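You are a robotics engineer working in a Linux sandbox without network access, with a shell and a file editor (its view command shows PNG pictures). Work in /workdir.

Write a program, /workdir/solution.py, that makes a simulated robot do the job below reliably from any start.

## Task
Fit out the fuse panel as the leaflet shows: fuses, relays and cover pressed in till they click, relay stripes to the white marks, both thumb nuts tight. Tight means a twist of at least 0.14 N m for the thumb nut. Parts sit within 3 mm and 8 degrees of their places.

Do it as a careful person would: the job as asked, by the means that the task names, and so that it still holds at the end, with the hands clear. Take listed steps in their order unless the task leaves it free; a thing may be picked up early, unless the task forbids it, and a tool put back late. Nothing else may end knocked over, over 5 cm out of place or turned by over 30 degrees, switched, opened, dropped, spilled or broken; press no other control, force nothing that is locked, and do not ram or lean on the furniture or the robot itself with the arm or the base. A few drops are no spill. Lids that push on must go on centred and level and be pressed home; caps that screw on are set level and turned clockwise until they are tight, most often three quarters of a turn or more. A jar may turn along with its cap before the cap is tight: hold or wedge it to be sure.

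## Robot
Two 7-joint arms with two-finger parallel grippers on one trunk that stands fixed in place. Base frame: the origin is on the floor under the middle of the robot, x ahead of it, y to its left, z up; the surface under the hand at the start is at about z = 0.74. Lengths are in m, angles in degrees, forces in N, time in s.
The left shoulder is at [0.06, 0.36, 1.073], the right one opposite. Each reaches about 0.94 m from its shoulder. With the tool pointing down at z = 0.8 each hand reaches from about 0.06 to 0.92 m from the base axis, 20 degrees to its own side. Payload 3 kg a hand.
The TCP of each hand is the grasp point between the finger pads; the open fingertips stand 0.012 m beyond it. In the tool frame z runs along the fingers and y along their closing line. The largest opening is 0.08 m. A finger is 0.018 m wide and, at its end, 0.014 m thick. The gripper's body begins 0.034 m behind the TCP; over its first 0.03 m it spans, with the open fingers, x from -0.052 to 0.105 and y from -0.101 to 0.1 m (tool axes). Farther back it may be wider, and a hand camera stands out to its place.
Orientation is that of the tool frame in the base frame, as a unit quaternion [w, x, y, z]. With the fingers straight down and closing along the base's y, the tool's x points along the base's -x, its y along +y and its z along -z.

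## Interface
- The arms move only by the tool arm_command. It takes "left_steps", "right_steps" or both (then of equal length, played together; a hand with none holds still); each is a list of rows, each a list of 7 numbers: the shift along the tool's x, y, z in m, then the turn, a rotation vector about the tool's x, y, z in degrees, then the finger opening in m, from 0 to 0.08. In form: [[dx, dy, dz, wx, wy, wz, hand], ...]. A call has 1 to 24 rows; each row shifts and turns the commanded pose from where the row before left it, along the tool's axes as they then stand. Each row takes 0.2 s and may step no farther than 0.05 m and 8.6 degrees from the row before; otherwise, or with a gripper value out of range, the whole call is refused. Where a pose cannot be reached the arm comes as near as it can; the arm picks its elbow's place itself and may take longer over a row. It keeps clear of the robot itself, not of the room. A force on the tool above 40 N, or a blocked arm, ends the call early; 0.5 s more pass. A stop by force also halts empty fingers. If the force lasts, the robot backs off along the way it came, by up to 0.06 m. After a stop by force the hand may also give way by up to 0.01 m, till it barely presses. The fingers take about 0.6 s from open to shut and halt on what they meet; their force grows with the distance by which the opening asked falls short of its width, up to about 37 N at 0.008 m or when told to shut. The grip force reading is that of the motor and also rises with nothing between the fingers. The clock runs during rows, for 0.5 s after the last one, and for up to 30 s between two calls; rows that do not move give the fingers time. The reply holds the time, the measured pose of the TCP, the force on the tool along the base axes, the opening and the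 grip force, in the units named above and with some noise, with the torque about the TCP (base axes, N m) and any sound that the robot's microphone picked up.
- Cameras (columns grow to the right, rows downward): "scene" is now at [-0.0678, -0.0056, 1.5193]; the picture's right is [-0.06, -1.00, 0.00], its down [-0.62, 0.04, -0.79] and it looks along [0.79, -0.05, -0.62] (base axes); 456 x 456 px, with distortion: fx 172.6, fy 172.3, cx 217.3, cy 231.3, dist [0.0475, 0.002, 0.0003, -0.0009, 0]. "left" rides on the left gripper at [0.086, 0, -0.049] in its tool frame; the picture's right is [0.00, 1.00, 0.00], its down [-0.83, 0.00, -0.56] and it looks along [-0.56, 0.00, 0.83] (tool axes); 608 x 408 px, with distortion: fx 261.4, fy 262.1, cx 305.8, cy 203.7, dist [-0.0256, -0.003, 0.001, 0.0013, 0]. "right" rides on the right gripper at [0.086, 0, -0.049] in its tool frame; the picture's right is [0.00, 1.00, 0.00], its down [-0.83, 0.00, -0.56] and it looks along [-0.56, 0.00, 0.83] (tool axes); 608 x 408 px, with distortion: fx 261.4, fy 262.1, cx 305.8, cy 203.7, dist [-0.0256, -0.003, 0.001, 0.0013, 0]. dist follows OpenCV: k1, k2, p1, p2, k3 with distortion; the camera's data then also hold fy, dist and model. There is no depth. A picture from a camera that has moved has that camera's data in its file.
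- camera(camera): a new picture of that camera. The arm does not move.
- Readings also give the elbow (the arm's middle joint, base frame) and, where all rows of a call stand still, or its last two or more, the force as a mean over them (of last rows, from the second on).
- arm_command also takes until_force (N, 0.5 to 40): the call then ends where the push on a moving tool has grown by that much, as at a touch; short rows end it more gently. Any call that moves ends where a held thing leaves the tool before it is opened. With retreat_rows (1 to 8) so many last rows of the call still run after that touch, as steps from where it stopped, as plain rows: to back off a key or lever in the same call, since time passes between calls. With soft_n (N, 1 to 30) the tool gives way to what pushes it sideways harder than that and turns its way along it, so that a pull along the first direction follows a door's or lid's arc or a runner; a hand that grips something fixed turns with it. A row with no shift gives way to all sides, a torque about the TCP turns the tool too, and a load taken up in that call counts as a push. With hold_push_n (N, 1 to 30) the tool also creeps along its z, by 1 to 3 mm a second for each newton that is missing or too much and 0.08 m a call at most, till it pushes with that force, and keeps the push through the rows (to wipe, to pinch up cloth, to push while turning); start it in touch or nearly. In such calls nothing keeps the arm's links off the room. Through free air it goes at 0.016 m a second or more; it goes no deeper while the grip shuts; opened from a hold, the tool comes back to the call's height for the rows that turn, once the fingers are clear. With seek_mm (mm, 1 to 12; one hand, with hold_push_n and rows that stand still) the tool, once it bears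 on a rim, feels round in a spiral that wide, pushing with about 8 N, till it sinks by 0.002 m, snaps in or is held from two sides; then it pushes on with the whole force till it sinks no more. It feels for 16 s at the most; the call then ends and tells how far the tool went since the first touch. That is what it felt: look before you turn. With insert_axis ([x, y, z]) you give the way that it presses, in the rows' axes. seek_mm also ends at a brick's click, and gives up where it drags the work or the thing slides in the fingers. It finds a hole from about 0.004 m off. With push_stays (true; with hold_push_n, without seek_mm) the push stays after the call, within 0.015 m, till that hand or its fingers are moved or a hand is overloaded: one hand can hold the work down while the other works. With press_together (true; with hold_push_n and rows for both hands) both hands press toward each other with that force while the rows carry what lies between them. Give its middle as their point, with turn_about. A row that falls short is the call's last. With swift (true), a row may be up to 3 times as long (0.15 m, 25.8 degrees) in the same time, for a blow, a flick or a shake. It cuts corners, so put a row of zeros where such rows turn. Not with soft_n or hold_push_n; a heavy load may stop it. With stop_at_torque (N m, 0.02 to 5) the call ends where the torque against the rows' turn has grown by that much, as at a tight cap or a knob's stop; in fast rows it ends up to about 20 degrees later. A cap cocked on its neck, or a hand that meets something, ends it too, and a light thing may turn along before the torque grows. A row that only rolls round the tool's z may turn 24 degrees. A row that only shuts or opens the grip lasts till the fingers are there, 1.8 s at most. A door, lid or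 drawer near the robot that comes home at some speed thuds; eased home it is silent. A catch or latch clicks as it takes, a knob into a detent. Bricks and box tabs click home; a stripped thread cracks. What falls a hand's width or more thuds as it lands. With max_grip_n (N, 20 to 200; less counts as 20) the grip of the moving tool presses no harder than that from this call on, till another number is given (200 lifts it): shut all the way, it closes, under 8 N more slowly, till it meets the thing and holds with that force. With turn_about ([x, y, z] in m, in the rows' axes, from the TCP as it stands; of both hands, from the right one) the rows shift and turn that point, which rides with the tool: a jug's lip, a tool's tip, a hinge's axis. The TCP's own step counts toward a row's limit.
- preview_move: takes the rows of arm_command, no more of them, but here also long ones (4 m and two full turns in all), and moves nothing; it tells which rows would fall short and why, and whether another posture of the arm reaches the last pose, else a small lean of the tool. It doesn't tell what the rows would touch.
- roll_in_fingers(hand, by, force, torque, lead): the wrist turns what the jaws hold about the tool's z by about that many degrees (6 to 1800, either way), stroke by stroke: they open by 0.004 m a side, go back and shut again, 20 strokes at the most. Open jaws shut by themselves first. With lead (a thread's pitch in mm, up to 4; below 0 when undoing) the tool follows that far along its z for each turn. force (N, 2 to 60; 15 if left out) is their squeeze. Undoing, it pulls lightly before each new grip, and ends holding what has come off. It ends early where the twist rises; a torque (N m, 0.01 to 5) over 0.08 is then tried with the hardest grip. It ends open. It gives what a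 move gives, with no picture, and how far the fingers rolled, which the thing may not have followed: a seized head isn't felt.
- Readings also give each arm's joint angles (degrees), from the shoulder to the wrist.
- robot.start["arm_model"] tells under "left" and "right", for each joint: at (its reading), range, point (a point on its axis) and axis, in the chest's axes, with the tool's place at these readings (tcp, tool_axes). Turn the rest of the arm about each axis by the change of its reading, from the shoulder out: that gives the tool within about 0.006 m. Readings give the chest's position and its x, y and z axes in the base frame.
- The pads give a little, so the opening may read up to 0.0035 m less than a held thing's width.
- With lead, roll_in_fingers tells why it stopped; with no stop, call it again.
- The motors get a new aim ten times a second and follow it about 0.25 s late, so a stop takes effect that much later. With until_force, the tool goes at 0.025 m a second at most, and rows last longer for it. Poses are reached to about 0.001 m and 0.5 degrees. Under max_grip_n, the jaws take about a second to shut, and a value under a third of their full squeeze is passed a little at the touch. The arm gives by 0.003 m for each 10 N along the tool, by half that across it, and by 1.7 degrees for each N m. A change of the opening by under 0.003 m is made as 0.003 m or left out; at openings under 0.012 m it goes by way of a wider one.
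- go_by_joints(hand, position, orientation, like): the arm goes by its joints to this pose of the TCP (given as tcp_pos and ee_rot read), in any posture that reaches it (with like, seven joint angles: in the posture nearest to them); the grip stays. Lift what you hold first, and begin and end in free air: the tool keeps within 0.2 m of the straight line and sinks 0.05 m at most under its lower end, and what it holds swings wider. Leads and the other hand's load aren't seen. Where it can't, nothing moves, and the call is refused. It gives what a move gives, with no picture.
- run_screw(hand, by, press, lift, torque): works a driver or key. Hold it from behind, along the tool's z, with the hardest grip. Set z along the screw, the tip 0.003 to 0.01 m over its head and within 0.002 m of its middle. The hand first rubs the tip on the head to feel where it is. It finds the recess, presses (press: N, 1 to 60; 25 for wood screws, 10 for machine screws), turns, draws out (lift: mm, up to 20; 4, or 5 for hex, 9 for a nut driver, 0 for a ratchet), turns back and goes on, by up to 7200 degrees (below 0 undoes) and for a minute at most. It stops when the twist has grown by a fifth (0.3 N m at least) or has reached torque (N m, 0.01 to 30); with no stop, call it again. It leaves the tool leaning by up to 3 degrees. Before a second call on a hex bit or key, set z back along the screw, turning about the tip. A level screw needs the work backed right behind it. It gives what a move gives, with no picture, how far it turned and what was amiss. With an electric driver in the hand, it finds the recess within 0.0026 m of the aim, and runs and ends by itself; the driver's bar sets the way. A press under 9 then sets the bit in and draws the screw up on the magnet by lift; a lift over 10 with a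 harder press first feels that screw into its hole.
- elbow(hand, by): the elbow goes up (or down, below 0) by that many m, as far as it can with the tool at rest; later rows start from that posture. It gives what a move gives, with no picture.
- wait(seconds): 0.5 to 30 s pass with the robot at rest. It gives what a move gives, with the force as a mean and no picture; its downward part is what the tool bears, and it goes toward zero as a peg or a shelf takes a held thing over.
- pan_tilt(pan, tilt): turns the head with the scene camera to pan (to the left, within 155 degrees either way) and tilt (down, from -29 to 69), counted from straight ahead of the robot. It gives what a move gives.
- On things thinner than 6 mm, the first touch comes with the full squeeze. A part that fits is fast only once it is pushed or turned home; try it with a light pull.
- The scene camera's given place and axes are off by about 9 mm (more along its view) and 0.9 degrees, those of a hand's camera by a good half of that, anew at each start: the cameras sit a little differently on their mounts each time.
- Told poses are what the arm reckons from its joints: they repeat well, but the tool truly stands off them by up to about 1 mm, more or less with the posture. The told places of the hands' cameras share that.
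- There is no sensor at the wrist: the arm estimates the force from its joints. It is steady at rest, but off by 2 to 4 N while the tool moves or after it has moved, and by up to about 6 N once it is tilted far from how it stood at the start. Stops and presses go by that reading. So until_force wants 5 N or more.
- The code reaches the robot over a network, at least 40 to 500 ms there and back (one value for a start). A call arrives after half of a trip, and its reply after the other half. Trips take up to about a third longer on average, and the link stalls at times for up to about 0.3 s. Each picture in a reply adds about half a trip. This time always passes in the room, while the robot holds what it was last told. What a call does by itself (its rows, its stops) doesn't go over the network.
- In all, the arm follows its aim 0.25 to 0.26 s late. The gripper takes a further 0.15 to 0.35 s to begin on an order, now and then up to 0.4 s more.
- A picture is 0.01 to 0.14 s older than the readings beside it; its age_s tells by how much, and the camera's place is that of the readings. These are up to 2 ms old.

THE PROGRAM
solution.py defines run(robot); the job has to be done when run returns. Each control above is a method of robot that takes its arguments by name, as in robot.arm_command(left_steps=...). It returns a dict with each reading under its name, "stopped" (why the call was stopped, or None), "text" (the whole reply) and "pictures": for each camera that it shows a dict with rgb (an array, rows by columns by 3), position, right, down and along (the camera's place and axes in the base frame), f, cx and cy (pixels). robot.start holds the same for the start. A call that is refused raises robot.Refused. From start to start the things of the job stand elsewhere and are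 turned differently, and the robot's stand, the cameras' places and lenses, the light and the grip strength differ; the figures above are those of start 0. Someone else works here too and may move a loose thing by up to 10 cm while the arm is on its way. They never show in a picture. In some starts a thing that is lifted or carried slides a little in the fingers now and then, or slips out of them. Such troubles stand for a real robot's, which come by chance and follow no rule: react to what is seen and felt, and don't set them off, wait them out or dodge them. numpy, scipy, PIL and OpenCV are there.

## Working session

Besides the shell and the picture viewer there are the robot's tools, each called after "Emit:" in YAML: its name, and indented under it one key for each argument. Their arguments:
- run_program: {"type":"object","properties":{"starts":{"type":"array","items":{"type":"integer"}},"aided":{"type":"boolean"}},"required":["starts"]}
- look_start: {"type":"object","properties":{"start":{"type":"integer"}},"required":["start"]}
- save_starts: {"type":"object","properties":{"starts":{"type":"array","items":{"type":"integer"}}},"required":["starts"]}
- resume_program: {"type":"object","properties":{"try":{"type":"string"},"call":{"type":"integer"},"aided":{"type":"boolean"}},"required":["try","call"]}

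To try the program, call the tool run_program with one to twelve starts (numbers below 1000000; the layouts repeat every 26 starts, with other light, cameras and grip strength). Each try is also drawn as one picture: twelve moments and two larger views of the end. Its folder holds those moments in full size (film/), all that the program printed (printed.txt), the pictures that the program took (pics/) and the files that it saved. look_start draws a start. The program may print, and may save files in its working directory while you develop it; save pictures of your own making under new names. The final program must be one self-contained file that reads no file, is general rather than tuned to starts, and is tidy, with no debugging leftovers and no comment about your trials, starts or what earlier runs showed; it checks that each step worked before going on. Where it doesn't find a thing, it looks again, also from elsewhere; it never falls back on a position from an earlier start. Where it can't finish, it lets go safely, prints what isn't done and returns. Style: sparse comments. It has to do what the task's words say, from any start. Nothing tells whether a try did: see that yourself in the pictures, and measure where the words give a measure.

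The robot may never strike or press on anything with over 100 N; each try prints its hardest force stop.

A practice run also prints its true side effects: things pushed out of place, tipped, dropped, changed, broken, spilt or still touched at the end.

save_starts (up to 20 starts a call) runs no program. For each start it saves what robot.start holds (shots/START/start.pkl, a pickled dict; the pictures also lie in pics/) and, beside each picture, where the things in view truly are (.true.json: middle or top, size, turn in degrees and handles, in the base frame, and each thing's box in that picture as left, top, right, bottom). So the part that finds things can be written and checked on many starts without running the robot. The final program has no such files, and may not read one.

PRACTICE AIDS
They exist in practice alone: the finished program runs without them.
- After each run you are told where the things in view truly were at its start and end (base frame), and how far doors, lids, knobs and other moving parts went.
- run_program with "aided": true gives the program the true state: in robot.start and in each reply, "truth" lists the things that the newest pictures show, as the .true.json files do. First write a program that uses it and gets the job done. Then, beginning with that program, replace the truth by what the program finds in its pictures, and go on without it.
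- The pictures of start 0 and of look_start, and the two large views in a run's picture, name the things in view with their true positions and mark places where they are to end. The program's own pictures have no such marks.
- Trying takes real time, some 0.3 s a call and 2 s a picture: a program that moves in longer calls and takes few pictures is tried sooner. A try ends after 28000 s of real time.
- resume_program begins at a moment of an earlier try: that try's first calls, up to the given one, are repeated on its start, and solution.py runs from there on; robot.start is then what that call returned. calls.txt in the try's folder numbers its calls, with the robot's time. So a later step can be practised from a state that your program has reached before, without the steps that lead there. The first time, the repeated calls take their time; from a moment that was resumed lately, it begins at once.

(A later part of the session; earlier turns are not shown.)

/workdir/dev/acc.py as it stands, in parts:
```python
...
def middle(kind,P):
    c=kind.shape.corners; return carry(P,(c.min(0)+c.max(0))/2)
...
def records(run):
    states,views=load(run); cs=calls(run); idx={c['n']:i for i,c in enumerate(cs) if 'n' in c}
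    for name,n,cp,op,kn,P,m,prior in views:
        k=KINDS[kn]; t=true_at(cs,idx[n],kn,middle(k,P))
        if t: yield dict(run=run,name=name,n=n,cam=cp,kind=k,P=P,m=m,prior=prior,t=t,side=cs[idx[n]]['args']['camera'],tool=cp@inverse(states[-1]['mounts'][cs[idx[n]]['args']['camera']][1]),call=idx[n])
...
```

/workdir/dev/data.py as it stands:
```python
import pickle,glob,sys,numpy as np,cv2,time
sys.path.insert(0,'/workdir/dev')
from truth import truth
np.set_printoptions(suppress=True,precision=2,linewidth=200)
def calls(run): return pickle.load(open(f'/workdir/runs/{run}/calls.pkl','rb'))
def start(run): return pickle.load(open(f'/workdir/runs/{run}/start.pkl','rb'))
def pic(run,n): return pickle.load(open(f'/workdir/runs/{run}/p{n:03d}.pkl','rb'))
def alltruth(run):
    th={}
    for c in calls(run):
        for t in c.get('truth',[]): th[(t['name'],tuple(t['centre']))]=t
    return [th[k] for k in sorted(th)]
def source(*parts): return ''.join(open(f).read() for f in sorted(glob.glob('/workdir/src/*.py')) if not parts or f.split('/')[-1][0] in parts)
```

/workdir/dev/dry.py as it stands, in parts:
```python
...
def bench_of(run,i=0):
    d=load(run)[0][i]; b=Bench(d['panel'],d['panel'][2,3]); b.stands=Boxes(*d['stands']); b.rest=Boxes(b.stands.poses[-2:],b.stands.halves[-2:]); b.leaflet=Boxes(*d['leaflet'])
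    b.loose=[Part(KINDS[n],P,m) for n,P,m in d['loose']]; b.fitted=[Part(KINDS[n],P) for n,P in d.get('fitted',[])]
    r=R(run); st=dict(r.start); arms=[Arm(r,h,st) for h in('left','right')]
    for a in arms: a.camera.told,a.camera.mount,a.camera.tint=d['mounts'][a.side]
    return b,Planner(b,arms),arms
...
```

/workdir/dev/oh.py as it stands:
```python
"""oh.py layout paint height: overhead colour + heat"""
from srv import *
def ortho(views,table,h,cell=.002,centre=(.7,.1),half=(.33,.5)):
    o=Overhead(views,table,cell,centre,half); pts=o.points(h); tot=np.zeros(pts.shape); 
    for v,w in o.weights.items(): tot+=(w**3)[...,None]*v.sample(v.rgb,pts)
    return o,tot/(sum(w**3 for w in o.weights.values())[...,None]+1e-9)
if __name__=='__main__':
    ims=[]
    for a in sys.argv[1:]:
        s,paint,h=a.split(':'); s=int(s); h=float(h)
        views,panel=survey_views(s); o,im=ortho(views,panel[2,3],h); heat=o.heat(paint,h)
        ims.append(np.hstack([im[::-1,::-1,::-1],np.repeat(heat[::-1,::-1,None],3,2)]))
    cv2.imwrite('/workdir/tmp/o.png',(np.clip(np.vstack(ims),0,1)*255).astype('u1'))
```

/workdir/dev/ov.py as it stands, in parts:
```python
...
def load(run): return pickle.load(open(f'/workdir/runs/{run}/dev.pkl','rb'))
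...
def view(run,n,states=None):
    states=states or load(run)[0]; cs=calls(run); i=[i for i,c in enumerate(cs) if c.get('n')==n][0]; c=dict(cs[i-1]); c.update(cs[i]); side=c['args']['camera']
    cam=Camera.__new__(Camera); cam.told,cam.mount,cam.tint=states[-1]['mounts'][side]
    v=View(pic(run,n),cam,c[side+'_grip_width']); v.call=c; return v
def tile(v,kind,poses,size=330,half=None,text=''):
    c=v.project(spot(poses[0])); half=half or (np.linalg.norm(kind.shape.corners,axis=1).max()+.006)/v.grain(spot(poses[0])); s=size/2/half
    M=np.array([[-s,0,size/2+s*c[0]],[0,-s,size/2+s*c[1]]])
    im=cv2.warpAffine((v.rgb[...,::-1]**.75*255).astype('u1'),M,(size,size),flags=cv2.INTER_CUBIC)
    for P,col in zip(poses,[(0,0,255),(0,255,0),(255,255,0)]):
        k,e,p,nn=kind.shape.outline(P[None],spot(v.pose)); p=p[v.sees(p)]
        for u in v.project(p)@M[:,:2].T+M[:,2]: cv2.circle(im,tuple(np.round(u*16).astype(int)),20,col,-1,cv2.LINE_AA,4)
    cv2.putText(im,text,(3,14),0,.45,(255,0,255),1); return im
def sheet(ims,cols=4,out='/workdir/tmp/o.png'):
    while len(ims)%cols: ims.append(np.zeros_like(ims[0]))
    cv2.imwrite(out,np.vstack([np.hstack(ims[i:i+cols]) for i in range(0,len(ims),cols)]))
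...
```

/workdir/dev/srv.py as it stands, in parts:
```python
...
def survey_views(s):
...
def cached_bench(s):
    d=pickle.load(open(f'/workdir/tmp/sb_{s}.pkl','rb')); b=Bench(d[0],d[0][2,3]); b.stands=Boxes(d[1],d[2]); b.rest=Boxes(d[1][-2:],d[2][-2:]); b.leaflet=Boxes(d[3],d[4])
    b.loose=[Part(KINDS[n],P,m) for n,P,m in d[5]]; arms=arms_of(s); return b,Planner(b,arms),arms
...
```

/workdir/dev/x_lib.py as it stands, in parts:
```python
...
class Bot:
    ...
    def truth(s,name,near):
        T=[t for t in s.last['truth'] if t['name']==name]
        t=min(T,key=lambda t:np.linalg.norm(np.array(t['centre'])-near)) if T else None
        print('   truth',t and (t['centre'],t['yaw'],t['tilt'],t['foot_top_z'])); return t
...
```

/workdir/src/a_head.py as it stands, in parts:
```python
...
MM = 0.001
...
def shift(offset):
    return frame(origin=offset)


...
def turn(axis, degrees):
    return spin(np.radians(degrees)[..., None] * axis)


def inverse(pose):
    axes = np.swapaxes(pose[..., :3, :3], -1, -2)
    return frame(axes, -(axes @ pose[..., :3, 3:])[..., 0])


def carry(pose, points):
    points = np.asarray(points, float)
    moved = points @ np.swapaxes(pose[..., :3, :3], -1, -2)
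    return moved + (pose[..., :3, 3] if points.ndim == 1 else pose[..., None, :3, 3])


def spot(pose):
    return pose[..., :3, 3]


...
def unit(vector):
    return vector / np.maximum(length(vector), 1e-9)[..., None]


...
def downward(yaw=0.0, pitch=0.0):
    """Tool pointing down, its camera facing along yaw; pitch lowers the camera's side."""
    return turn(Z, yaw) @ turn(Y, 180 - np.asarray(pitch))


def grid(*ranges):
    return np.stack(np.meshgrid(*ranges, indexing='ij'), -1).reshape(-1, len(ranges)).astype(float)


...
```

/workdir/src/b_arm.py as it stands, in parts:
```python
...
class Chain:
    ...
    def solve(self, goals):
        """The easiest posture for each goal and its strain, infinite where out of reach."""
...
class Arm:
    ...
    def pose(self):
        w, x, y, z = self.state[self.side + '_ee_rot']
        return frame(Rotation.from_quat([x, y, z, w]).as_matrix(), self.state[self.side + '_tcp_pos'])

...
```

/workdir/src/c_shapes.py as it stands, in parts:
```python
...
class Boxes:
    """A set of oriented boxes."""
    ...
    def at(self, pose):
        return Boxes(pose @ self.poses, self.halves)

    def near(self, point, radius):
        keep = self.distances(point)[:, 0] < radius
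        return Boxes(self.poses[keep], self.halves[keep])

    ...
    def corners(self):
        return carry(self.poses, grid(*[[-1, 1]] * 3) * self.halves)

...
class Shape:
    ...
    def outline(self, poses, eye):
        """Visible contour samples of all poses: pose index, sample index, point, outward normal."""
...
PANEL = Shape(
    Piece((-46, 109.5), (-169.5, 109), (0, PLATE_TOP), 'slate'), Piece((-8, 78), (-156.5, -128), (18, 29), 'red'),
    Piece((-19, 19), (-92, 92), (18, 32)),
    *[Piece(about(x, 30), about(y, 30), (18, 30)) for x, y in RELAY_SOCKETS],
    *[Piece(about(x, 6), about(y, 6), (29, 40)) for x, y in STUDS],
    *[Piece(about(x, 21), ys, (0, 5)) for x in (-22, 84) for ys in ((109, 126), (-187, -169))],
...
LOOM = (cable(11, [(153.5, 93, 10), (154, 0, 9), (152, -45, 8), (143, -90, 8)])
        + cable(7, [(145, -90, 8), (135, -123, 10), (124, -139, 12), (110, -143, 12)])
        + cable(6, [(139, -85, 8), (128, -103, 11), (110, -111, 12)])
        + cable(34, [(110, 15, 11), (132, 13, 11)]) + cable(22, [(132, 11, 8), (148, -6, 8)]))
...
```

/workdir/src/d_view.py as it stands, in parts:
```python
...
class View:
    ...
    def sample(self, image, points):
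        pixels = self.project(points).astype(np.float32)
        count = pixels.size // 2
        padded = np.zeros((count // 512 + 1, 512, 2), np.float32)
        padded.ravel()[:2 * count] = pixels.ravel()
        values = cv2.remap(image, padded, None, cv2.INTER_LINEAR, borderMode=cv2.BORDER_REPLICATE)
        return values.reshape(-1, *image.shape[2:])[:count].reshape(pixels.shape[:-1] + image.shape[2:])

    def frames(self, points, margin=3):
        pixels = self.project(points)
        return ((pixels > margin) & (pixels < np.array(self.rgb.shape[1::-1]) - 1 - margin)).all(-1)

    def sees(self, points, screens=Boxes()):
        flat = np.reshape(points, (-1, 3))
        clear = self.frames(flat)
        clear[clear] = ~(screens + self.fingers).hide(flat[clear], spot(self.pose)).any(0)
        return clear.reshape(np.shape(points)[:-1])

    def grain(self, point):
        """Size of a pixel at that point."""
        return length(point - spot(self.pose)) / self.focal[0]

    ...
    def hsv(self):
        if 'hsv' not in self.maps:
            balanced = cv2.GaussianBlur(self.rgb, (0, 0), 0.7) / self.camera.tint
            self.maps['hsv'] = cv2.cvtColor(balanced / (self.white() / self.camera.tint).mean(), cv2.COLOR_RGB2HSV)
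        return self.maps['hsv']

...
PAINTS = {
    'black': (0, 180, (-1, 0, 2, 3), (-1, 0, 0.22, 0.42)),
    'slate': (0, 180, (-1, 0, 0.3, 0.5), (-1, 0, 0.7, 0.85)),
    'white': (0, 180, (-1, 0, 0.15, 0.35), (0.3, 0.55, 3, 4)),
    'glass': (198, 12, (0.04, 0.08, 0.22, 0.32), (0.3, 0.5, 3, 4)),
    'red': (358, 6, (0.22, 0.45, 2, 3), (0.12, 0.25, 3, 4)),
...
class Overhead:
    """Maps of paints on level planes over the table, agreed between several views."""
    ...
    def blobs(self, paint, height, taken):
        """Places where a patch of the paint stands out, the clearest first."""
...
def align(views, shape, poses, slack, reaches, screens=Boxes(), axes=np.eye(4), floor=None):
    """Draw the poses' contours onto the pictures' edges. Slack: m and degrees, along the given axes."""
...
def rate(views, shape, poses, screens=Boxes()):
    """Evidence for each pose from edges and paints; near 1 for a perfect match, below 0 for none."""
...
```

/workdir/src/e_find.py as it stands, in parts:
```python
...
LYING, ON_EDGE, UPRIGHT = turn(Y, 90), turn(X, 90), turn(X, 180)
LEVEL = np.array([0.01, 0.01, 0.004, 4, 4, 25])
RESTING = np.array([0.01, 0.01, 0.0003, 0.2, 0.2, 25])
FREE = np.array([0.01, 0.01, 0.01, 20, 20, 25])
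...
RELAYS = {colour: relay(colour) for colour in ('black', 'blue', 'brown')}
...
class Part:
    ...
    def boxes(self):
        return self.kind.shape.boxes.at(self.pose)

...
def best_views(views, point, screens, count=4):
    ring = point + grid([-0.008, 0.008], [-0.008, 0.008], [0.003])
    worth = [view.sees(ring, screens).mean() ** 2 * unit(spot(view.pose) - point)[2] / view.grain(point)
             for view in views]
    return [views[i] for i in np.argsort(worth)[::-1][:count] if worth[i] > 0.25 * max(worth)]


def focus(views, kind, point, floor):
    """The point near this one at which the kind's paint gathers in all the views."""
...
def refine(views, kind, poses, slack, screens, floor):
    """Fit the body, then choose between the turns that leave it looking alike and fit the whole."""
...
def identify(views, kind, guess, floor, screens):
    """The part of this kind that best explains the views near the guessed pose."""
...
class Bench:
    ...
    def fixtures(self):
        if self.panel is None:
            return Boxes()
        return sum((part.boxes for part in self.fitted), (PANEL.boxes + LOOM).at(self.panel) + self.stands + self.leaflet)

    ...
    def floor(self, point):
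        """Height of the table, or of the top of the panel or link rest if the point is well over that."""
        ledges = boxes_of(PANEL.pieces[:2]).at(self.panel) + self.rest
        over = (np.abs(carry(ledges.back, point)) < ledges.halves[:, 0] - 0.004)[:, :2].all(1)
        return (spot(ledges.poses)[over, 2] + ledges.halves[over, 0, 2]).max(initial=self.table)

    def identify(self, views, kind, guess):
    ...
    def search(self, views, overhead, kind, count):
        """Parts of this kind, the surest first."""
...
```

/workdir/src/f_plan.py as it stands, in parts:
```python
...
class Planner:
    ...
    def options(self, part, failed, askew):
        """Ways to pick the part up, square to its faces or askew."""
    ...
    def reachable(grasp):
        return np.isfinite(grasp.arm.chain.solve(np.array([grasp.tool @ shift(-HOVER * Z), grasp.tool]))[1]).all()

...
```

View /workdir/tmp/o.png

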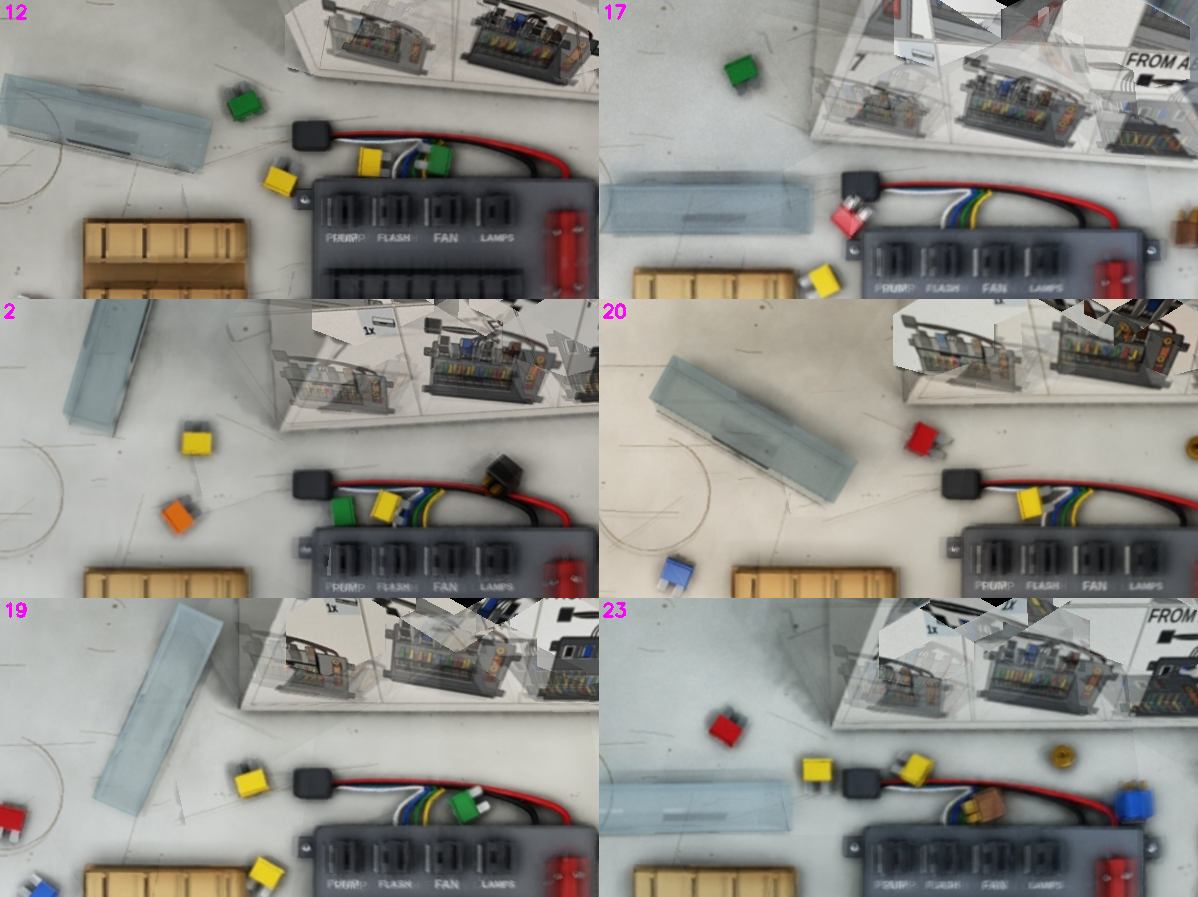

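```bash
cd /workdir/dev; cat > t2.py <<'E'
from srv import *
b,pl,arms=cached_bench(17)
p=[p for p in b.loose if p.kind.name=='green fuse' and p.pose[0,3]>.88][0]
print(p.pose)
for ask in (0,1):
    o=pl.options(p,(),ask); print(len(o))
    for g in o[:5]: print(g.score,g.arm.side,spot(g.tool),g.tool[:3,2],pl.reachable(g))
a=arms[0]
for yaw in (0,-30,30,-60):
  for pitch in (-20,-30,-40,-50):
    T=shift([.899-.008,.307,.757])@downward(yaw,pitch); q,s=a.chain.solve(T[None]); print(yaw,pitch,np.degrees(q[0]).round(),s)
print(np.degrees(a.chain.low),np.degrees(a.chain.high))
E
python3 t2.py; cat > t3.py <<'E'
from oh import *
ims=[]
for s in (0,21):
    views,panel=survey_views(s)
    xs=np.arange(.19,.07,-.00033); ys=np.arange(.15,-.18,-.00033)
    pts=carry(panel,grid(xs,ys,[.007])).reshape(len(xs),len(ys),3)
    vs=sorted(views,key=lambda v:-unit(spot(v.pose)-carry(panel,[.135,0,0]))[2])[:1]
    im=vs[0].sample(vs[0].rgb,pts); im=np.ascontiguousarray((np.clip(im[...,::-1],0,1)**.7*255).astype('u1'))
    print(carry(inverse(panel),spot(vs[0].pose)))
    for c in LOOM.corners():
        u=np.c_[(.15-c[:,1])/.00033,(.19-c[:,0])/.00033].astype('i4'); cv2.polylines(im,[cv2.convexHull(u)],True,(255,0,255),1)
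    ims.append(im)
sheet(ims,1)
E
python3 t3.py
```

```text
[[-0.    0.38 -0.93  0.9 ]
 [-0.   -0.93 -0.38  0.31]
 [-1.   -0.    0.    0.74]
 [ 0.    0.    0.    1.  ]]
0
0
0 -20 [  31.   91.  -19.   40. -114.  157. -124.] [inf]
0 -30 [ 40.  91.  33.  40. 131. 159. 111.] [inf]
0 -40 [ 34.  91.  11.  40. 136. 142. 111.] [inf]
0 -50 [ 26.  91.  -1.  40. 136. 127. 111.] [inf]
-30 -20 [ -26.   91.  -81.   40. -135.  162. -201.] [inf]
-30 -30 [ 41.  91.  78.  40. 127. 165. 111.] [inf]
-30 -40 [ 43.  91.  51.  40. 134. 165. 111.] [inf]
-30 -50 [ 43.  91.  29.  40. 136. 154. 111.] [inf]
30 -20 [ 20.  91.  38.  40. -45. 171.  29.] [inf]
30 -30 [ 31.  91.  20.  40. 121. 153. 111.] [inf]
30 -40 [ 24.  91.   6.  40. 126. 138. 111.] [inf]
30 -50 [ 11.  91.  -7.  40. 128. 120. 111.] [inf]
-60 -20 [  8.  91.  -9.  40.  -7. 108. -54.] [inf]
-60 -30 [ -38.   91.  -95.   40. -127.  171. -201.] [inf]
-60 -40 [ -39.   91. -120.   40. -132.  171. -201.] [inf]
-60 -50 [ -39.   91. -112.   40. -134.  171. -201.] [inf]
[-156.  -91. -156.   40. -156.  -25. -201.] [156.  91. 156. 166. 156. 171. 111.]
[0.08 0.   0.29]
[ 0.06 -0.02  0.3 ]
```

View /workdir/tmp/o.png

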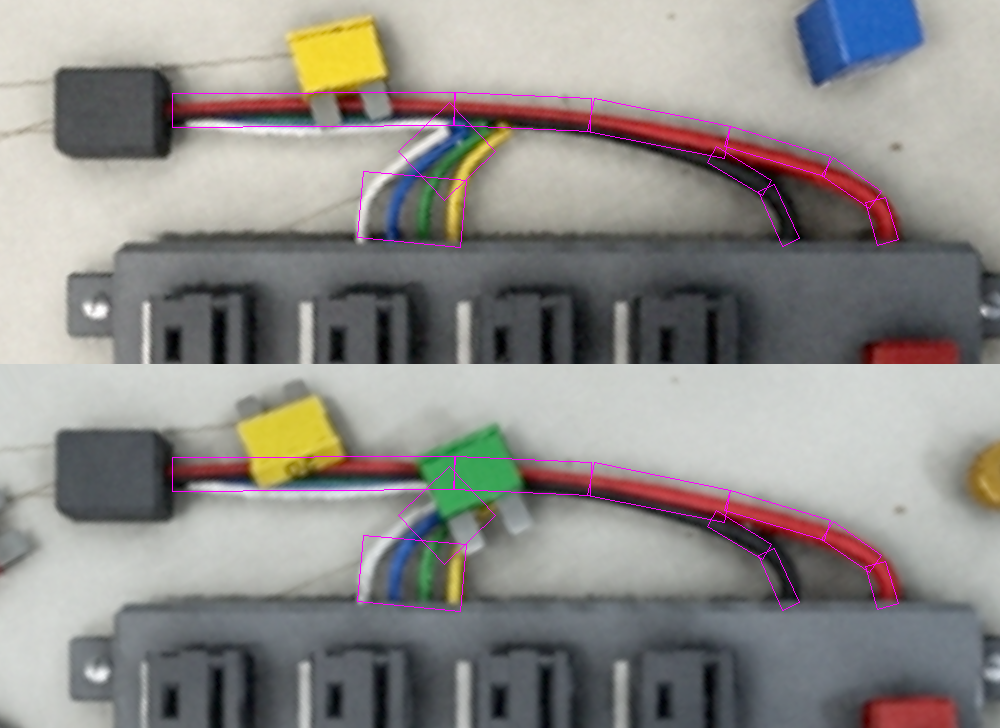

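```bash
cd /workdir/dev; grep -n ">> survey\|<< survey\|>> inspect\|picture" ../runs/019_start23/trace.txt | awk -F'[][]' '$2>230' | head -50 | cut -c1-110 | tr '\n' ';' | tr -s ' '; python3 - <<'E'
from ov import *
run='019_start23'; st=load(run)[0]
ims=[]
for n in range(46,66):
    v=view(run,n,st); P=shift([.677,.134,.771])
    if v.frames(spot(P)): ims.append(tile(v,RELAYS['black'],[P],250,half=.05/v.grain(spot(P)),text=str(n)))
sheet(ims[:15],5)
E
```

```text
329:[233] picture 41 left;332:[236] picture 42 left;335:[239] picture 43 left;338:[242] picture 44 left;341:[245] picture 45 left;342:[245] >> survey ;347:[250] picture 46 left;350:[253] picture 47 left;353:[256] picture 48 left;356:[259] picture 49 left;359:[262] picture 50 left;362:[265] picture 51 left;366:[269] picture 52 right;369:[272] picture 53 right;372:[275] picture 54 right;375:[278] picture 55 right;378:[281] picture 56 right;381:[284] picture 57 right;385:[288] picture 58 left;388:[291] picture 59 left;391:[294] picture 60 left;395:[298] picture 61 right;398:[301] picture 62 right;401:[304] picture 63 right;416:[304] >> survey ;422:[310] picture 64 left;425:[313] picture 65 left;428:[316] picture 66 left;431:[319] picture 67 left;434:[322] picture 68 left;438:[326] picture 69 right;441:[329] picture 70 right;444:[332] picture 71 right;447:[335] picture 72 right;450:[338] picture 73 right;454:[342] picture 74 left;457:[345] picture 75 left;460:[348] picture 76 left;464:[352] picture 77 right;467:[355] picture 78 right;470:[358] picture 79 right;485:[358] >> survey ;491:[364] picture 80 left;494:[367] picture 81 left;497:[370] picture 82 left;501:[374] picture 83 right;504:[377] picture 84 right;507:[380] picture 85 right;511:[384] picture 86 left;514:[387] picture 87 left;
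```

View /workdir/tmp/o.png

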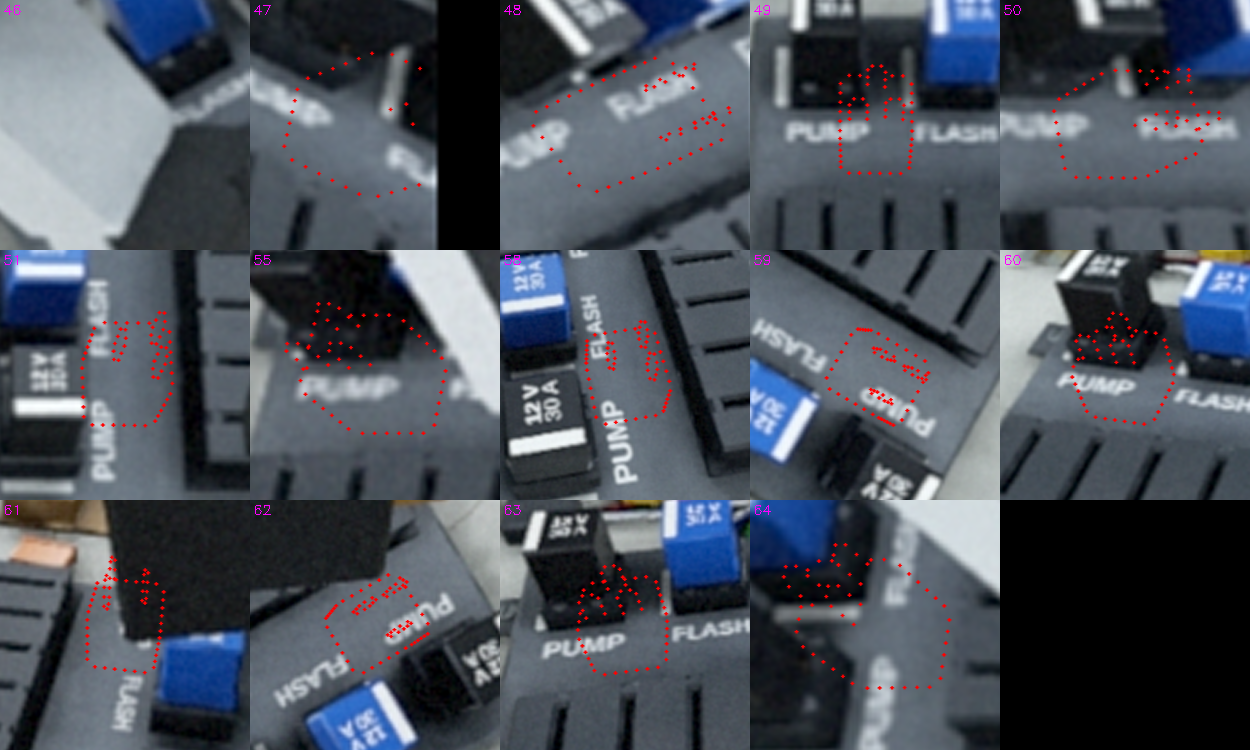

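```bash
cd /workdir/dev; python3 - <<'E'
from ov import *
run='019_start23'; last=None
for i,c in enumerate(calls(run)):
    if 'n' in c and c['n']>=36:
        t=[(t['centre'],t['tilt']) for t in c.get('truth',[]) if t['name']=='black relay' and abs(t['centre'][2]-.778)>.002]
        print(c['n'],c['args']['camera'][0],t,end='; ')
E
```

```text
36 l [([0.791, -0.185, 0.753], 90)]; 37 r [([0.791, -0.185, 0.753], 90)]; 38 r [([0.791, -0.185, 0.753], 90)]; 39 r [([0.791, -0.185, 0.753], 90)]; 40 l [([0.421, -0.432, 1.011], 96)]; 41 l [([0.421, -0.432, 1.011], 96)]; 42 l [([0.42, -0.432, 1.011], 96)]; 43 l [([0.42, -0.432, 1.011], 96)]; 44 l [([0.42, -0.432, 1.011], 96)]; 45 l [([0.42, -0.432, 1.011], 96)]; 46 l [([0.42, -0.444, 1.011], 96)]; 47 l [([0.42, -0.444, 1.011], 96)]; 48 l [([0.42, -0.444, 1.011], 96)]; 49 l [([0.421, -0.444, 1.011], 96)]; 50 l [([0.42, -0.444, 1.011], 96)]; 51 l [([0.421, -0.444, 1.011], 96)]; 52 r [([0.403, -0.156, 0.967], 96)]; 53 r [([0.454, -0.443, 0.985], 96)]; 54 r [([0.753, -0.456, 0.963], 96)]; 55 r [([0.514, -0.157, 1.007], 96)]; 56 r [([0.594, -0.437, 1.007], 96)]; 57 r [([0.777, -0.268, 0.979], 96)]; 58 l [([0.421, -0.444, 1.011], 97)]; 59 l [([0.42, -0.444, 1.011], 97)]; 60 l [([0.421, -0.444, 1.011], 98)]; 61 r [([0.712, -0.032, 0.909], 99)]; 62 r [([0.666, 0.073, 0.948], 97)]; 63 r [([0.597, 0.042, 0.909], 98)]; 64 l [([0.421, -0.445, 1.01], 102)]; 65 l [([0.421, -0.445, 1.01], 102)]; 66 l [([0.42, -0.445, 1.009], 103)]; 67 l [([0.421, -0.445, 1.009], 103)]; 68 l [([0.42, -0.445, 1.009], 103)]; 69 r [([0.418, -0.301, 0.987], 102)]; 70 r [([0.623, -0.522, 0.983], 103)]; 71 r [([0.513, -0.158, 1.006], 103)]; 72 r [([0.593, -0.439, 1.005], 103)]; 73 r [([0.778, -0.27, 0.978], 103)]; 74 l [([0.42, -0.445, 1.008], 106)]; 75 l [([0.42, -0.446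, 1.008], 106)]; 76 l [([0.42, -0.446, 1.008], 106)]; 77 r [([0.715, -0.031, 0.904], 117)]; 78 r [([0.67, 0.075, 0.943], 114)]; 79 r [([0.677, 0.134, 0.771], 90)]; 80 l [([0.677, 0.134, 0.771], 90)]; 81 l [([0.677, 0.134, 0.771], 90)]; 82 l [([0.677, 0.134, 0.771], 90)]; 83 r [([0.677, 0.134, 0.771], 90)]; 84 r [([0.677, 0.134, 0.771], 90)]; 85 r [([0.677, 0.134, 0.771], 90)]; 86 l [([0.677, 0.134, 0.771], 90)]; 87 l [([0.677, 0.134, 0.771], 90)]; 88 l [([0.677, 0.134, 0.771], 90)]; 89 r [([0.677, 0.134, 0.771], 90)]; 90 r [([0.677, 0.134, 0.771], 90)]; 91 r [([0.677, 0.134, 0.771], 90)]; 92 r [([0.677, 0.134, 0.771], 90)]; 93 r [([0.677, 0.134, 0.771], 90)]; 
```

```bash
cd /workdir/runs; grep -H "   grasp G" 01[6-9]*/trace.txt | python3 -c "
import sys,re
n=0
for l in sys.stdin:
    m=re.search(r'z\[([^\]]*)\]',l); z=eval(m.group(1)); n+=1
    if abs(z[1])>.5: print(l.split('/')[0],l.split(':',1)[1].strip()[:200])
print(n)"
```

```text
016_start0 [401]    grasp G(s3.4 right T([876.1, -382.1, 760.1] yaw-179 tilt10) open50 <brown relay m0.00 [0.5, -5.9, 5.1] z[-0.0, 1.0, -0.0] x[-0.3, 0.0, 0.95] w35.7>)
016_start3 [213]    grasp G(s2.8 right T([758.4, -23.8, 766.4] yaw1 tilt2) open50 <black relay m0.00 [-0.2, 5.9, 12.9] z[0.0, -1.0, 0.0] x[0.0, 0.0, 1.0] w35.7>)
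016_start3 [331]    grasp G(s2.8 left T([737.1, 211.4, 754.5] yaw20 tilt1) open48 <green fuse m0.00 [-0.0, 5.9, 9.6] z[0.0, -1.0, -0.0] x[0.0, 0.0, 1.0] w33.7>)
019_start18 [69]    grasp G(s3.5 right T([842.9, -152.7, 760.0] yaw178 tilt10) open51 <black relay m0.00 [0.1, 5.9, 7.2] z[0.0, -1.0, 0.0] x[-0.17, -0.0, 0.98] w35.9>)
019_start18 [135]    grasp G(s3.3 right T([818.9, -53.1, 759.9] yaw175 tilt20) open51 <blue relay m0.00 [0.3, -5.9, 7.2] z[-0.0, 1.0, -0.0] x[-0.34, 0.0, 0.94] w35.9>)
019_start18 [521]    grasp G(s2.1 left T([842.2, 124.7, 755.6] yaw7 tilt10) open48 <green fuse m0.00 [5.4, -5.9, 10.0] z[-0.0, 1.0, 0.0] x[0.17, -0.0, 0.98] w33.7>)
019_start19 [48]    grasp G(s0.2 right T([767.6, -17.1, 758.8] yaw-153 tilt1) open48 <green fuse m0.00 [-5.0, -5.9, 12.2] z[-0.0, 1.0, 0.0] x[0.2, 0.0, 0.98] w33.7>)
019_start19 [277]    grasp G(s2.0 left T([693.6, 184.1, 753.1] yaw-74 tilt0) open64 <yellow fuse m0.00 [0.0, 0.0, 8.8] z[0.71, -0.71, -0.0] x[0.0, -0.0, 1.0] w49.8>)
019_start20 [49]    grasp G(s-1.1 left T([769.9, 15.9, 757.8] yaw-153 tilt7) open53 <yellow fuse m0.00 [-3.5, -5.6, 11.0] z[-0.25, 0.96, -0.11] x[-0.06, 0.1, 0.99] w39.1>)
019_start20 [543]    grasp G(s2.2 left T([831.0, 120.0, 754.7] yaw-24 tilt10) open48 <red fuse m0.00 [5.5, 5.9, 10.1] z[0.0, -1.0, -0.0] x[0.17, -0.0, 0.98] w33.7>)
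019_start21 [49]    grasp G(s1.3 left T([780.7, 9.2, 761.2] yaw-67 tilt10) open48 <green fuse m0.00 [10.8, 5.9, 8.9] z[0.0, -1.0, -0.0] x[0.16, -0.0, 0.99] w33.7>)
019_start21 [479]    grasp G(s-1.8 left T([687.3, 194.3, 755.2] yaw-32 tilt0) open53 <blue fuse m0.00 [-3.5, 5.6, 8.8] z[-0.26, -0.97, -0.03] x[0.11, -0.06, 0.99] w39.1>)
019_start22 [190]    grasp G(s3.2 right T([819.6, -108.4, 764.5] yaw2 tilt10) open50 <brown relay m0.00 [0.5, -5.9, 11.1] z[-0.0, 1.0, 0.0] x[0.17, -0.0, 0.98] w35.9>)
019_start22 [336]    grasp G(s2.5 left T([760.0, 146.4, 755.5] yaw-112 tilt0) open48 <orange fuse m0.00 [-0.0, -5.8, 10.7] z[-0.0, 1.0, 0.0] x[0.0, 0.0, 1.0] w33.7>)
019_start23 [49]    grasp G(s-0.8 left T([800.0, 138.3, 758.1] yaw-11 tilt7) open54 <yellow fuse m0.00 [1.5, -5.7, 11.2] z[-0.26, 0.97, -0.0] x[0.23, 0.06, 0.97] w40.4>)
019_start23 [208]    grasp G(s3.8 right T([791.2, -183.9, 759.9] yaw-16 tilt0) open51 <black relay m0.00 [0.0, 5.9, 7.2] z[0.0, -1.0, -0.0] x[0.0, -0.0, 1.0] w35.9>)
019_start24 [73]    grasp G(s3.7 right T([824.0, -269.8, 760.3] yaw-21 tilt0) open51 <black relay m0.00 [-0.0, 5.9, 7.2] z[0.0, -1.0, -0.0] x[0.0, 0.0, 1.0] w35.9>)
019_start24 [472]    grasp G(s2.8 left T([711.6, 144.6, 754.6] yaw-76 tilt1) open48 <blue fuse m0.00 [-0.0, -5.9, 7.4] z[-0.0, 1.0, 0.0] x[0.16, 0.0, 0.99] w33.7>)
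019_start25 [474]    grasp G(s1.7 left T([561.2, 122.9, 754.5] yaw13 tilt10) open48 <yellow fuse m0.00 [-4.4, 5.9, 11.8] z[0.0, -1.0, -0.0] x[0.17, -0.0, 0.98] w33.7>)
019_start25 [644]    grasp G(s3.0 left T([574.5, 412.9, 753.8] yaw-23 tilt1) open48 <red fuse m0.00 [0.0, 5.9, 8.2] z[0.0, -1.0, 0.0] x[-0.15, 0.0, 0.99] w33.7>)
212
```

```bash
cd /workdir/dev; cat > t4.py <<'E'
from oh import *
run='019_start23'; st=load(run)[0]; b,pl,arms=bench_of(run,-1)
views=[view(run,n,st) for n in range(80,94)]; views=views[:12]
k=RELAYS['black']
o=Overhead(views,b.table)
for h in (.013,.035): print(h,np.round(o.blobs('black',h,b.fixtures())*1000).astype(int).tolist()[:14])
print('blade',np.round(o.blobs('blade',.031,b.fixtures())*1000).astype(int).tolist()[:14])
p=b.identify(views,k,shift([.677,.134,.771])@UPRIGHT); print(p.merit,p.pose)
ims=[tile(v,k,[p.pose],250,half=.05/v.grain(spot(p.pose))) for v in views if v.sees(spot(p.pose))][:5]
v14,panel=survey_views(14); b,pl,arms=cached_bench(14); t=[t for t in truth(14) if t['name']=='black relay']; print(t)
o=Overhead(v14,b.table)
for h in (.013,.035): print(h,np.round(o.blobs('black',h,b.fixtures())*1000).astype(int).tolist()[:14])
c=[x['centre'] for x in t if abs(x['centre'][1])<.1][0]
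p=b.identify(v14,k,shift(c)@UPRIGHT); print(p.merit,p.pose)
ims+=[tile(v,k,[p.pose],250,half=.05/v.grain(spot(p.pose))) for v in best_views(v14,spot(p.pose),Boxes(),5)]
sheet(ims,5)
E
python3 t4.py
```

```text
0.013 [[750, -36, 753], [1077, -117, 753], [1077, 144, 753], [1077, -171, 753], [1077, 186, 753], [1077, 240, 753], [1056, -75, 753], [1077, -240, 753], [1077, 291, 753], [1077, 390, 753], [1077, 342, 753], [723, -225, 753], [1077, 99, 753], [1077, 480, 753]]
0.035 [[1059, 156, 775], [756, -564, 775], [774, -558, 775], [1056, -129, 775], [750, -588, 775], [726, 552, 775], [1059, 192, 775], [744, 546, 775], [1056, 249, 775], [1038, -93, 775], [1056, 384, 775], [1056, 339, 775], [1056, 297, 775], [1053, -180, 775]]
blade [[1053, -81, 771], [750, 75, 771], [603, 393, 771], [663, -372, 771], [801, -9, 771], [717, -228, 771], [717, -192, 771], [630, 273, 771], [687, 276, 771], [657, -210, 771], [630, 387, 771], [657, -234, 771], [681, 387, 771], [432, -108, 771]]
-0.11505550045813774 [[ 0.88 -0.27 -0.39  0.68]
 [ 0.39 -0.07  0.92  0.13]
 [-0.27 -0.96  0.04  0.77]
 [ 0.    0.    0.    1.  ]]
[{'name': 'black relay', 'centre': [0.765, -0.052, 0.757], 'size': [0.026, 0.026, 0.036], 'yaw': 175.0, 'tilt': 82, 'foot_top_z': [0.738, 0.775], 'box': [401, 266, 426, 288]}, {'name': 'black relay', 'centre': [0.787, -0.266, 0.753], 'size': [0.026, 0.026, 0.036], 'yaw': 51.0, 'tilt': 90, 'foot_top_z': [0.74, 0.766], 'box': [281, 270, 303, 293]}]
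0.013 [[783, -270, 753], [750, -138, 753], [1077, -315, 753], [1077, -375, 753], [1077, 78, 753], [711, 651, 753], [777, -48, 753], [1023, -264, 753], [1077, -423, 753], [807, 702, 753], [807, 636, 753], [1077, 273, 753], [1077, -249, 753], [1077, 228, 753]]
0.035 [[780, -267, 775], [1056, -318, 775], [795, 690, 775], [741, -570, 775], [762, -564, 775], [738, -588, 775], [702, 636, 775], [1059, 84, 775], [702, 690, 775], [1056, -369, 775], [759, 570, 775], [747, 573, 775], [1056, 120, 775], [705, 33, 775]]
-0.04775692589099649 [[-0.99 -0.   -0.12  0.75]
 [ 0.12 -0.   -0.99 -0.04]
 [ 0.   -1.    0.    0.75]
 [ 0.    0.    0.    1.  ]]
```

View /workdir/tmp/o.png

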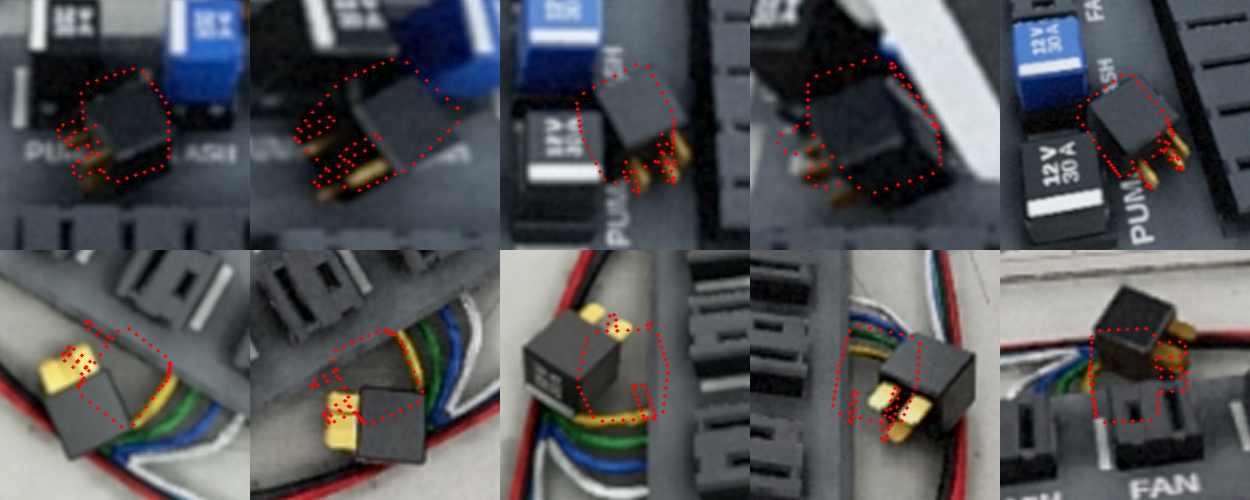

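```bash
cd /workdir/dev; cat idt.py; cat > t5.py <<'E'
from acc import *
rows=[]
for run in ['016_start0','016_start3']+[f'019_start{s}' for s in range(17,26)]:
    st=load(run)[0]; panel=st[0]['panel']
    for r in records(run):
        if r['kind'].name=='black relay' and r['name']=='inspect' and r['m']>.7:
            v=view(run,r['n'],st); val=v.hsv()[...,2]; P=r['P']
            top=v.sample(val,spot(P)+grid([-.005,.005],[-.005,.005],[.013])).mean()
            pl=carry(panel,grid([.03],np.r_[-.11:.1:.01],[.018])); s=v.sees(pl,PANEL.boxes.at(panel)+Boxes()) if 0 else v.sees(pl)
            plate=np.median(v.sample(val,pl[s])) if s.any() else np.nan
            k,e,p,n=r['kind'].body.outline(P[None],spot(v.pose)); out=v.sample(val,p+.003*n)
            rows.append((top,plate,*np.percentile(out,[10,30,50])))
a=np.array(rows); print(a[np.argsort(a[:,0])].round(2).T)
E
python3 t5.py
```

```text
"""idt.py runs... : re-run identify on all logged inspections"""
from acc import *
def bench_at(run,call):
    st=load(run)[0]; d=[s for s in st if s['call']<=call][-1]; b=Bench(d['panel'],d['panel'][2,3]); b.stands=Boxes(*d['stands']); b.rest=Boxes(b.stands.poses[-2:],b.stands.halves[-2:]); b.leaflet=Boxes(*d['leaflet'])
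    b.fitted=[Part(s.kind,b.panel@s.pose) for s in SEATS[:16-d['todo']]]; return b
def cases(runs):
    for run in runs:
        rs=[r for r in records(run) if r['name']=='inspect']
        for a,c in zip(rs,rs[1:]):
            if a['P'] is c['P']: c['views']=[view(run,a['n']),view(run,c['n'])]; c['b']=bench_at(run,c['call']); yield c
def errors(r,part):
    k,P,t=r['kind'],part.pose,r['t']; e=(middle(k,P)-t['centre'])*1e3; tilt=degrees_from(-P[2,2])-t['tilt']; return e,tilt
if __name__=='__main__':
    A=collections.defaultdict(list); bad=[]
    for r in cases(sys.argv[1:]):
        t0=time.process_time(); part=r['b'].identify(r['views'],r['kind'],r['prior']); e,tilt=errors(r,part)
        A[r['kind'].family].append([*e,tilt,part.merit,time.process_time()-t0])
        if np.linalg.norm(e)>2.5 or abs(tilt)>4: print(r['run'],r['n'],r['kind'].name,e.round(1),round(tilt),'true tilt',r['t']['tilt'],'m%.2f'%part.merit); bad+=[tile(v,r['kind'],[part.pose],size=220,text=r['run'][4:]+f' {r["n"]}') for v in r['views']]
    for f,a in A.items(): a=np.array(a); print(f,len(a),a.mean(0),a.std(0),'min merit %.2f'%a[:,4].min())
    if bad: sheet(bad[:30],6)
[[0.05 0.05 0.05 0.06 0.06 0.06 0.06 0.07 0.07 0.07 0.07 0.07 0.08 0.08 0.08 0.08 0.08 0.08 0.08 0.08 0.08 0.08 0.09 0.09 0.09 0.09 0.09 0.1  0.1  0.1  0.11 0.12 0.12 0.13 0.13 0.13 0.14 0.15 0.15
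  0.16 0.16 0.16 0.16 0.16 0.19 0.2  0.2  0.23 0.23 0.24 0.24 0.25 0.28 0.3  0.32 0.32 0.32 0.34 0.4  0.44]
 [ nan  nan  nan 0.34 0.31 0.27 0.56  nan 0.32 0.45  nan  nan  nan 0.34  nan  nan  nan  nan  nan  nan  nan 0.6  0.34 0.3   nan 0.34 0.39 0.34  nan  nan  nan  nan  nan  nan 0.58  nan  nan  nan 0.35
   nan  nan  nan 0.37 0.7   nan  nan  nan 0.95  nan  nan 0.88 0.37 0.33 0.4  0.79 0.52  nan 0.4  0.52 0.62]
 [0.22 0.3  0.3  0.26 0.33 0.47 0.49 0.54 0.39 0.32 0.38 0.46 0.35 0.44 0.45 0.46 0.31 0.23 0.49 0.23 0.41 0.29 0.36 0.29 0.33 0.28 0.53 0.44 0.41 0.32 0.33 0.37 0.27 0.3  0.4  0.53 0.32 0.36 0.36
  0.42 0.28 0.45 0.4  0.46 0.26 0.25 0.31 0.16 0.19 0.4  0.19 0.3  0.25 0.48 0.33 0.41 0.23 0.2  0.36 0.44]
 [0.5  0.39 0.7  0.35 0.39 0.53 0.64 0.65 0.55 0.5  0.47 0.54 0.43 0.5  0.51 0.54 0.53 0.63 0.57 0.52 0.51 0.37 0.55 0.48 0.5  0.41 0.55 0.55 0.5  0.48 0.58 0.65 0.47 0.45 0.54 0.61 0.42 0.48 0.45
  0.51 0.4  0.55 0.53 0.63 0.54 0.54 0.44 0.54 0.42 0.63 0.62 0.35 0.61 0.59 0.58 0.61 0.56 0.47 0.66 0.75]
 [0.61 0.53 0.8  0.48 0.52 0.69 0.74 0.7  0.62 0.55 0.58 0.65 0.68 0.57 0.64 0.61 0.63 0.74 0.68 0.69 0.61 0.53 0.6  0.64 0.73 0.74 0.6  0.62 0.6  0.58 0.66 0.79 0.55 0.65 0.61 0.64 0.57 0.6  0.76
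  0.65 0.64 0.74 0.74 0.76 0.75 0.8  0.58 1.06 0.9  0.75 1.04 0.66 0.79 0.72 0.7  0.74 0.67 0.8  0.83 0.85]]
```

```bash
cd /workdir/dev; cat > t6.py <<'E'
from oh import *
k=RELAYS['black']
run='019_start23'; st=load(run)[0]; b,pl,arms=bench_of(run,-1)
views=[view(run,n,st) for n in range(80,92)]
v14,panel=survey_views(14); b14,pl,arms=cached_bench(14); ims=[]
for lo,hi in ((.22,.42),(.25,.5),(.38,.55)):
  PAINTS['black']=(0, 180, (-1, 0, 2, 3), (-1, 0, lo, hi))
  for V,B,c in ((views,b,[.677,.134,.771]),(v14,b14,[.765,-.052,.757])):
    for v in V: v.maps.pop('black',None)
    fx=B.fixtures().near(np.array(c),.12); vs=best_views(V,np.array(c),fx); fl=B.floor(np.array(c))
    P=shift(c)@turn(Z,np.arange(0,360,15))@LYING@shift(-.006*Z); best=None
    P=align(vs,k.body,P,LEVEL,np.array([4,3,2])*MM,fx,floor=fl); P=P[np.argsort(-rate(vs,k.body,P,fx))[:6]]
    f=refine(vs,k,P,RESTING,fx,fl); l=refine(vs,k,P,FREE,fx,fl); p=max(f,l,key=lambda p:p.merit)
    print(lo,hi,c,'flat %.2f free %.2f'%(f.merit,l.merit),(middle(k,p.pose)-c)*1e3,'focus',(focus(vs,k,np.array(c),fl)-spot(p.pose))*1e3,len(vs))
    ims+=[tile(v,k,[p.pose],200,half=.04/v.grain(spot(p.pose))) for v in vs[:3]]
sheet(ims,6)
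E
python3 t6.py
```

```text
0.22 0.42 [0.677, 0.134, 0.771] flat 0.26 free 0.24 [ 0.72 -0.15 -0.18] focus [5.73 5.34 0.01] 4
0.22 0.42 [0.765, -0.052, 0.757] flat 0.00 free 0.46 [ 0.37 -0.51 -0.83] focus [-15.61   4.77  -3.91] 4
0.25 0.5 [0.677, 0.134, 0.771] flat -0.12 free 0.25 [1.01 0.03 0.22] focus [ 5.52  5.19 -0.42] 4
0.25 0.5 [0.765, -0.052, 0.757] flat 0.12 free 0.60 [ 0.4  -0.55 -0.78] focus [ 2.38  4.8  -3.96] 4
0.38 0.55 [0.677, 0.134, 0.771] flat 0.24 free 0.20 [ 0.69 -0.17 -0.19] focus [-3.24 -3.65  0.02] 4
0.38 0.55 [0.765, -0.052, 0.757] flat 0.28 free 0.75 [ 0.42 -0.57 -0.78] focus [2.35 1.82 2.01] 4
```

View /workdir/tmp/o.png

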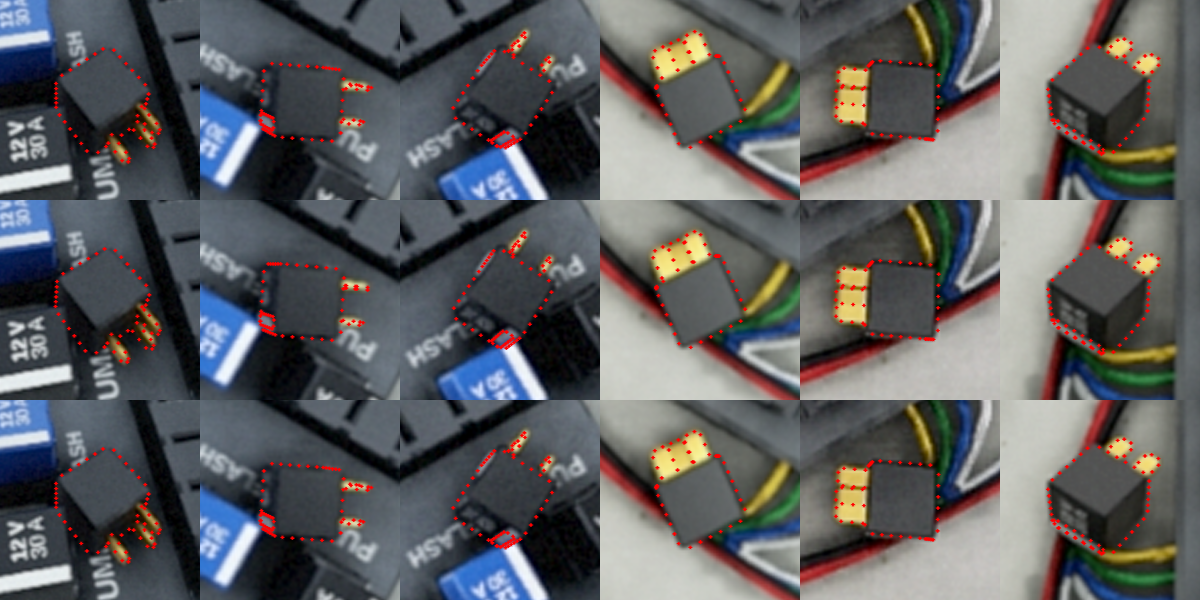

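```bash
cd /workdir/dev; python3 - <<'E'
from oh import *
ims=[]
for s in (14,21):
    views,panel=survey_views(s); o,im=ortho(views,panel[2,3],0.0,cell=.003,centre=(.7,0),half=(.5,.9))
    ims.append((np.clip(im[::-1,::-1,::-1],0,1)*255).astype('u1'))
sheet(ims,2)
a=np.array([t['centre'] for s in range(26) for t in truth(s)]); print(a.min(0),a.max(0))
E
```

```text
[ 0.38 -0.54  0.74] [0.93 0.54 0.76]
```

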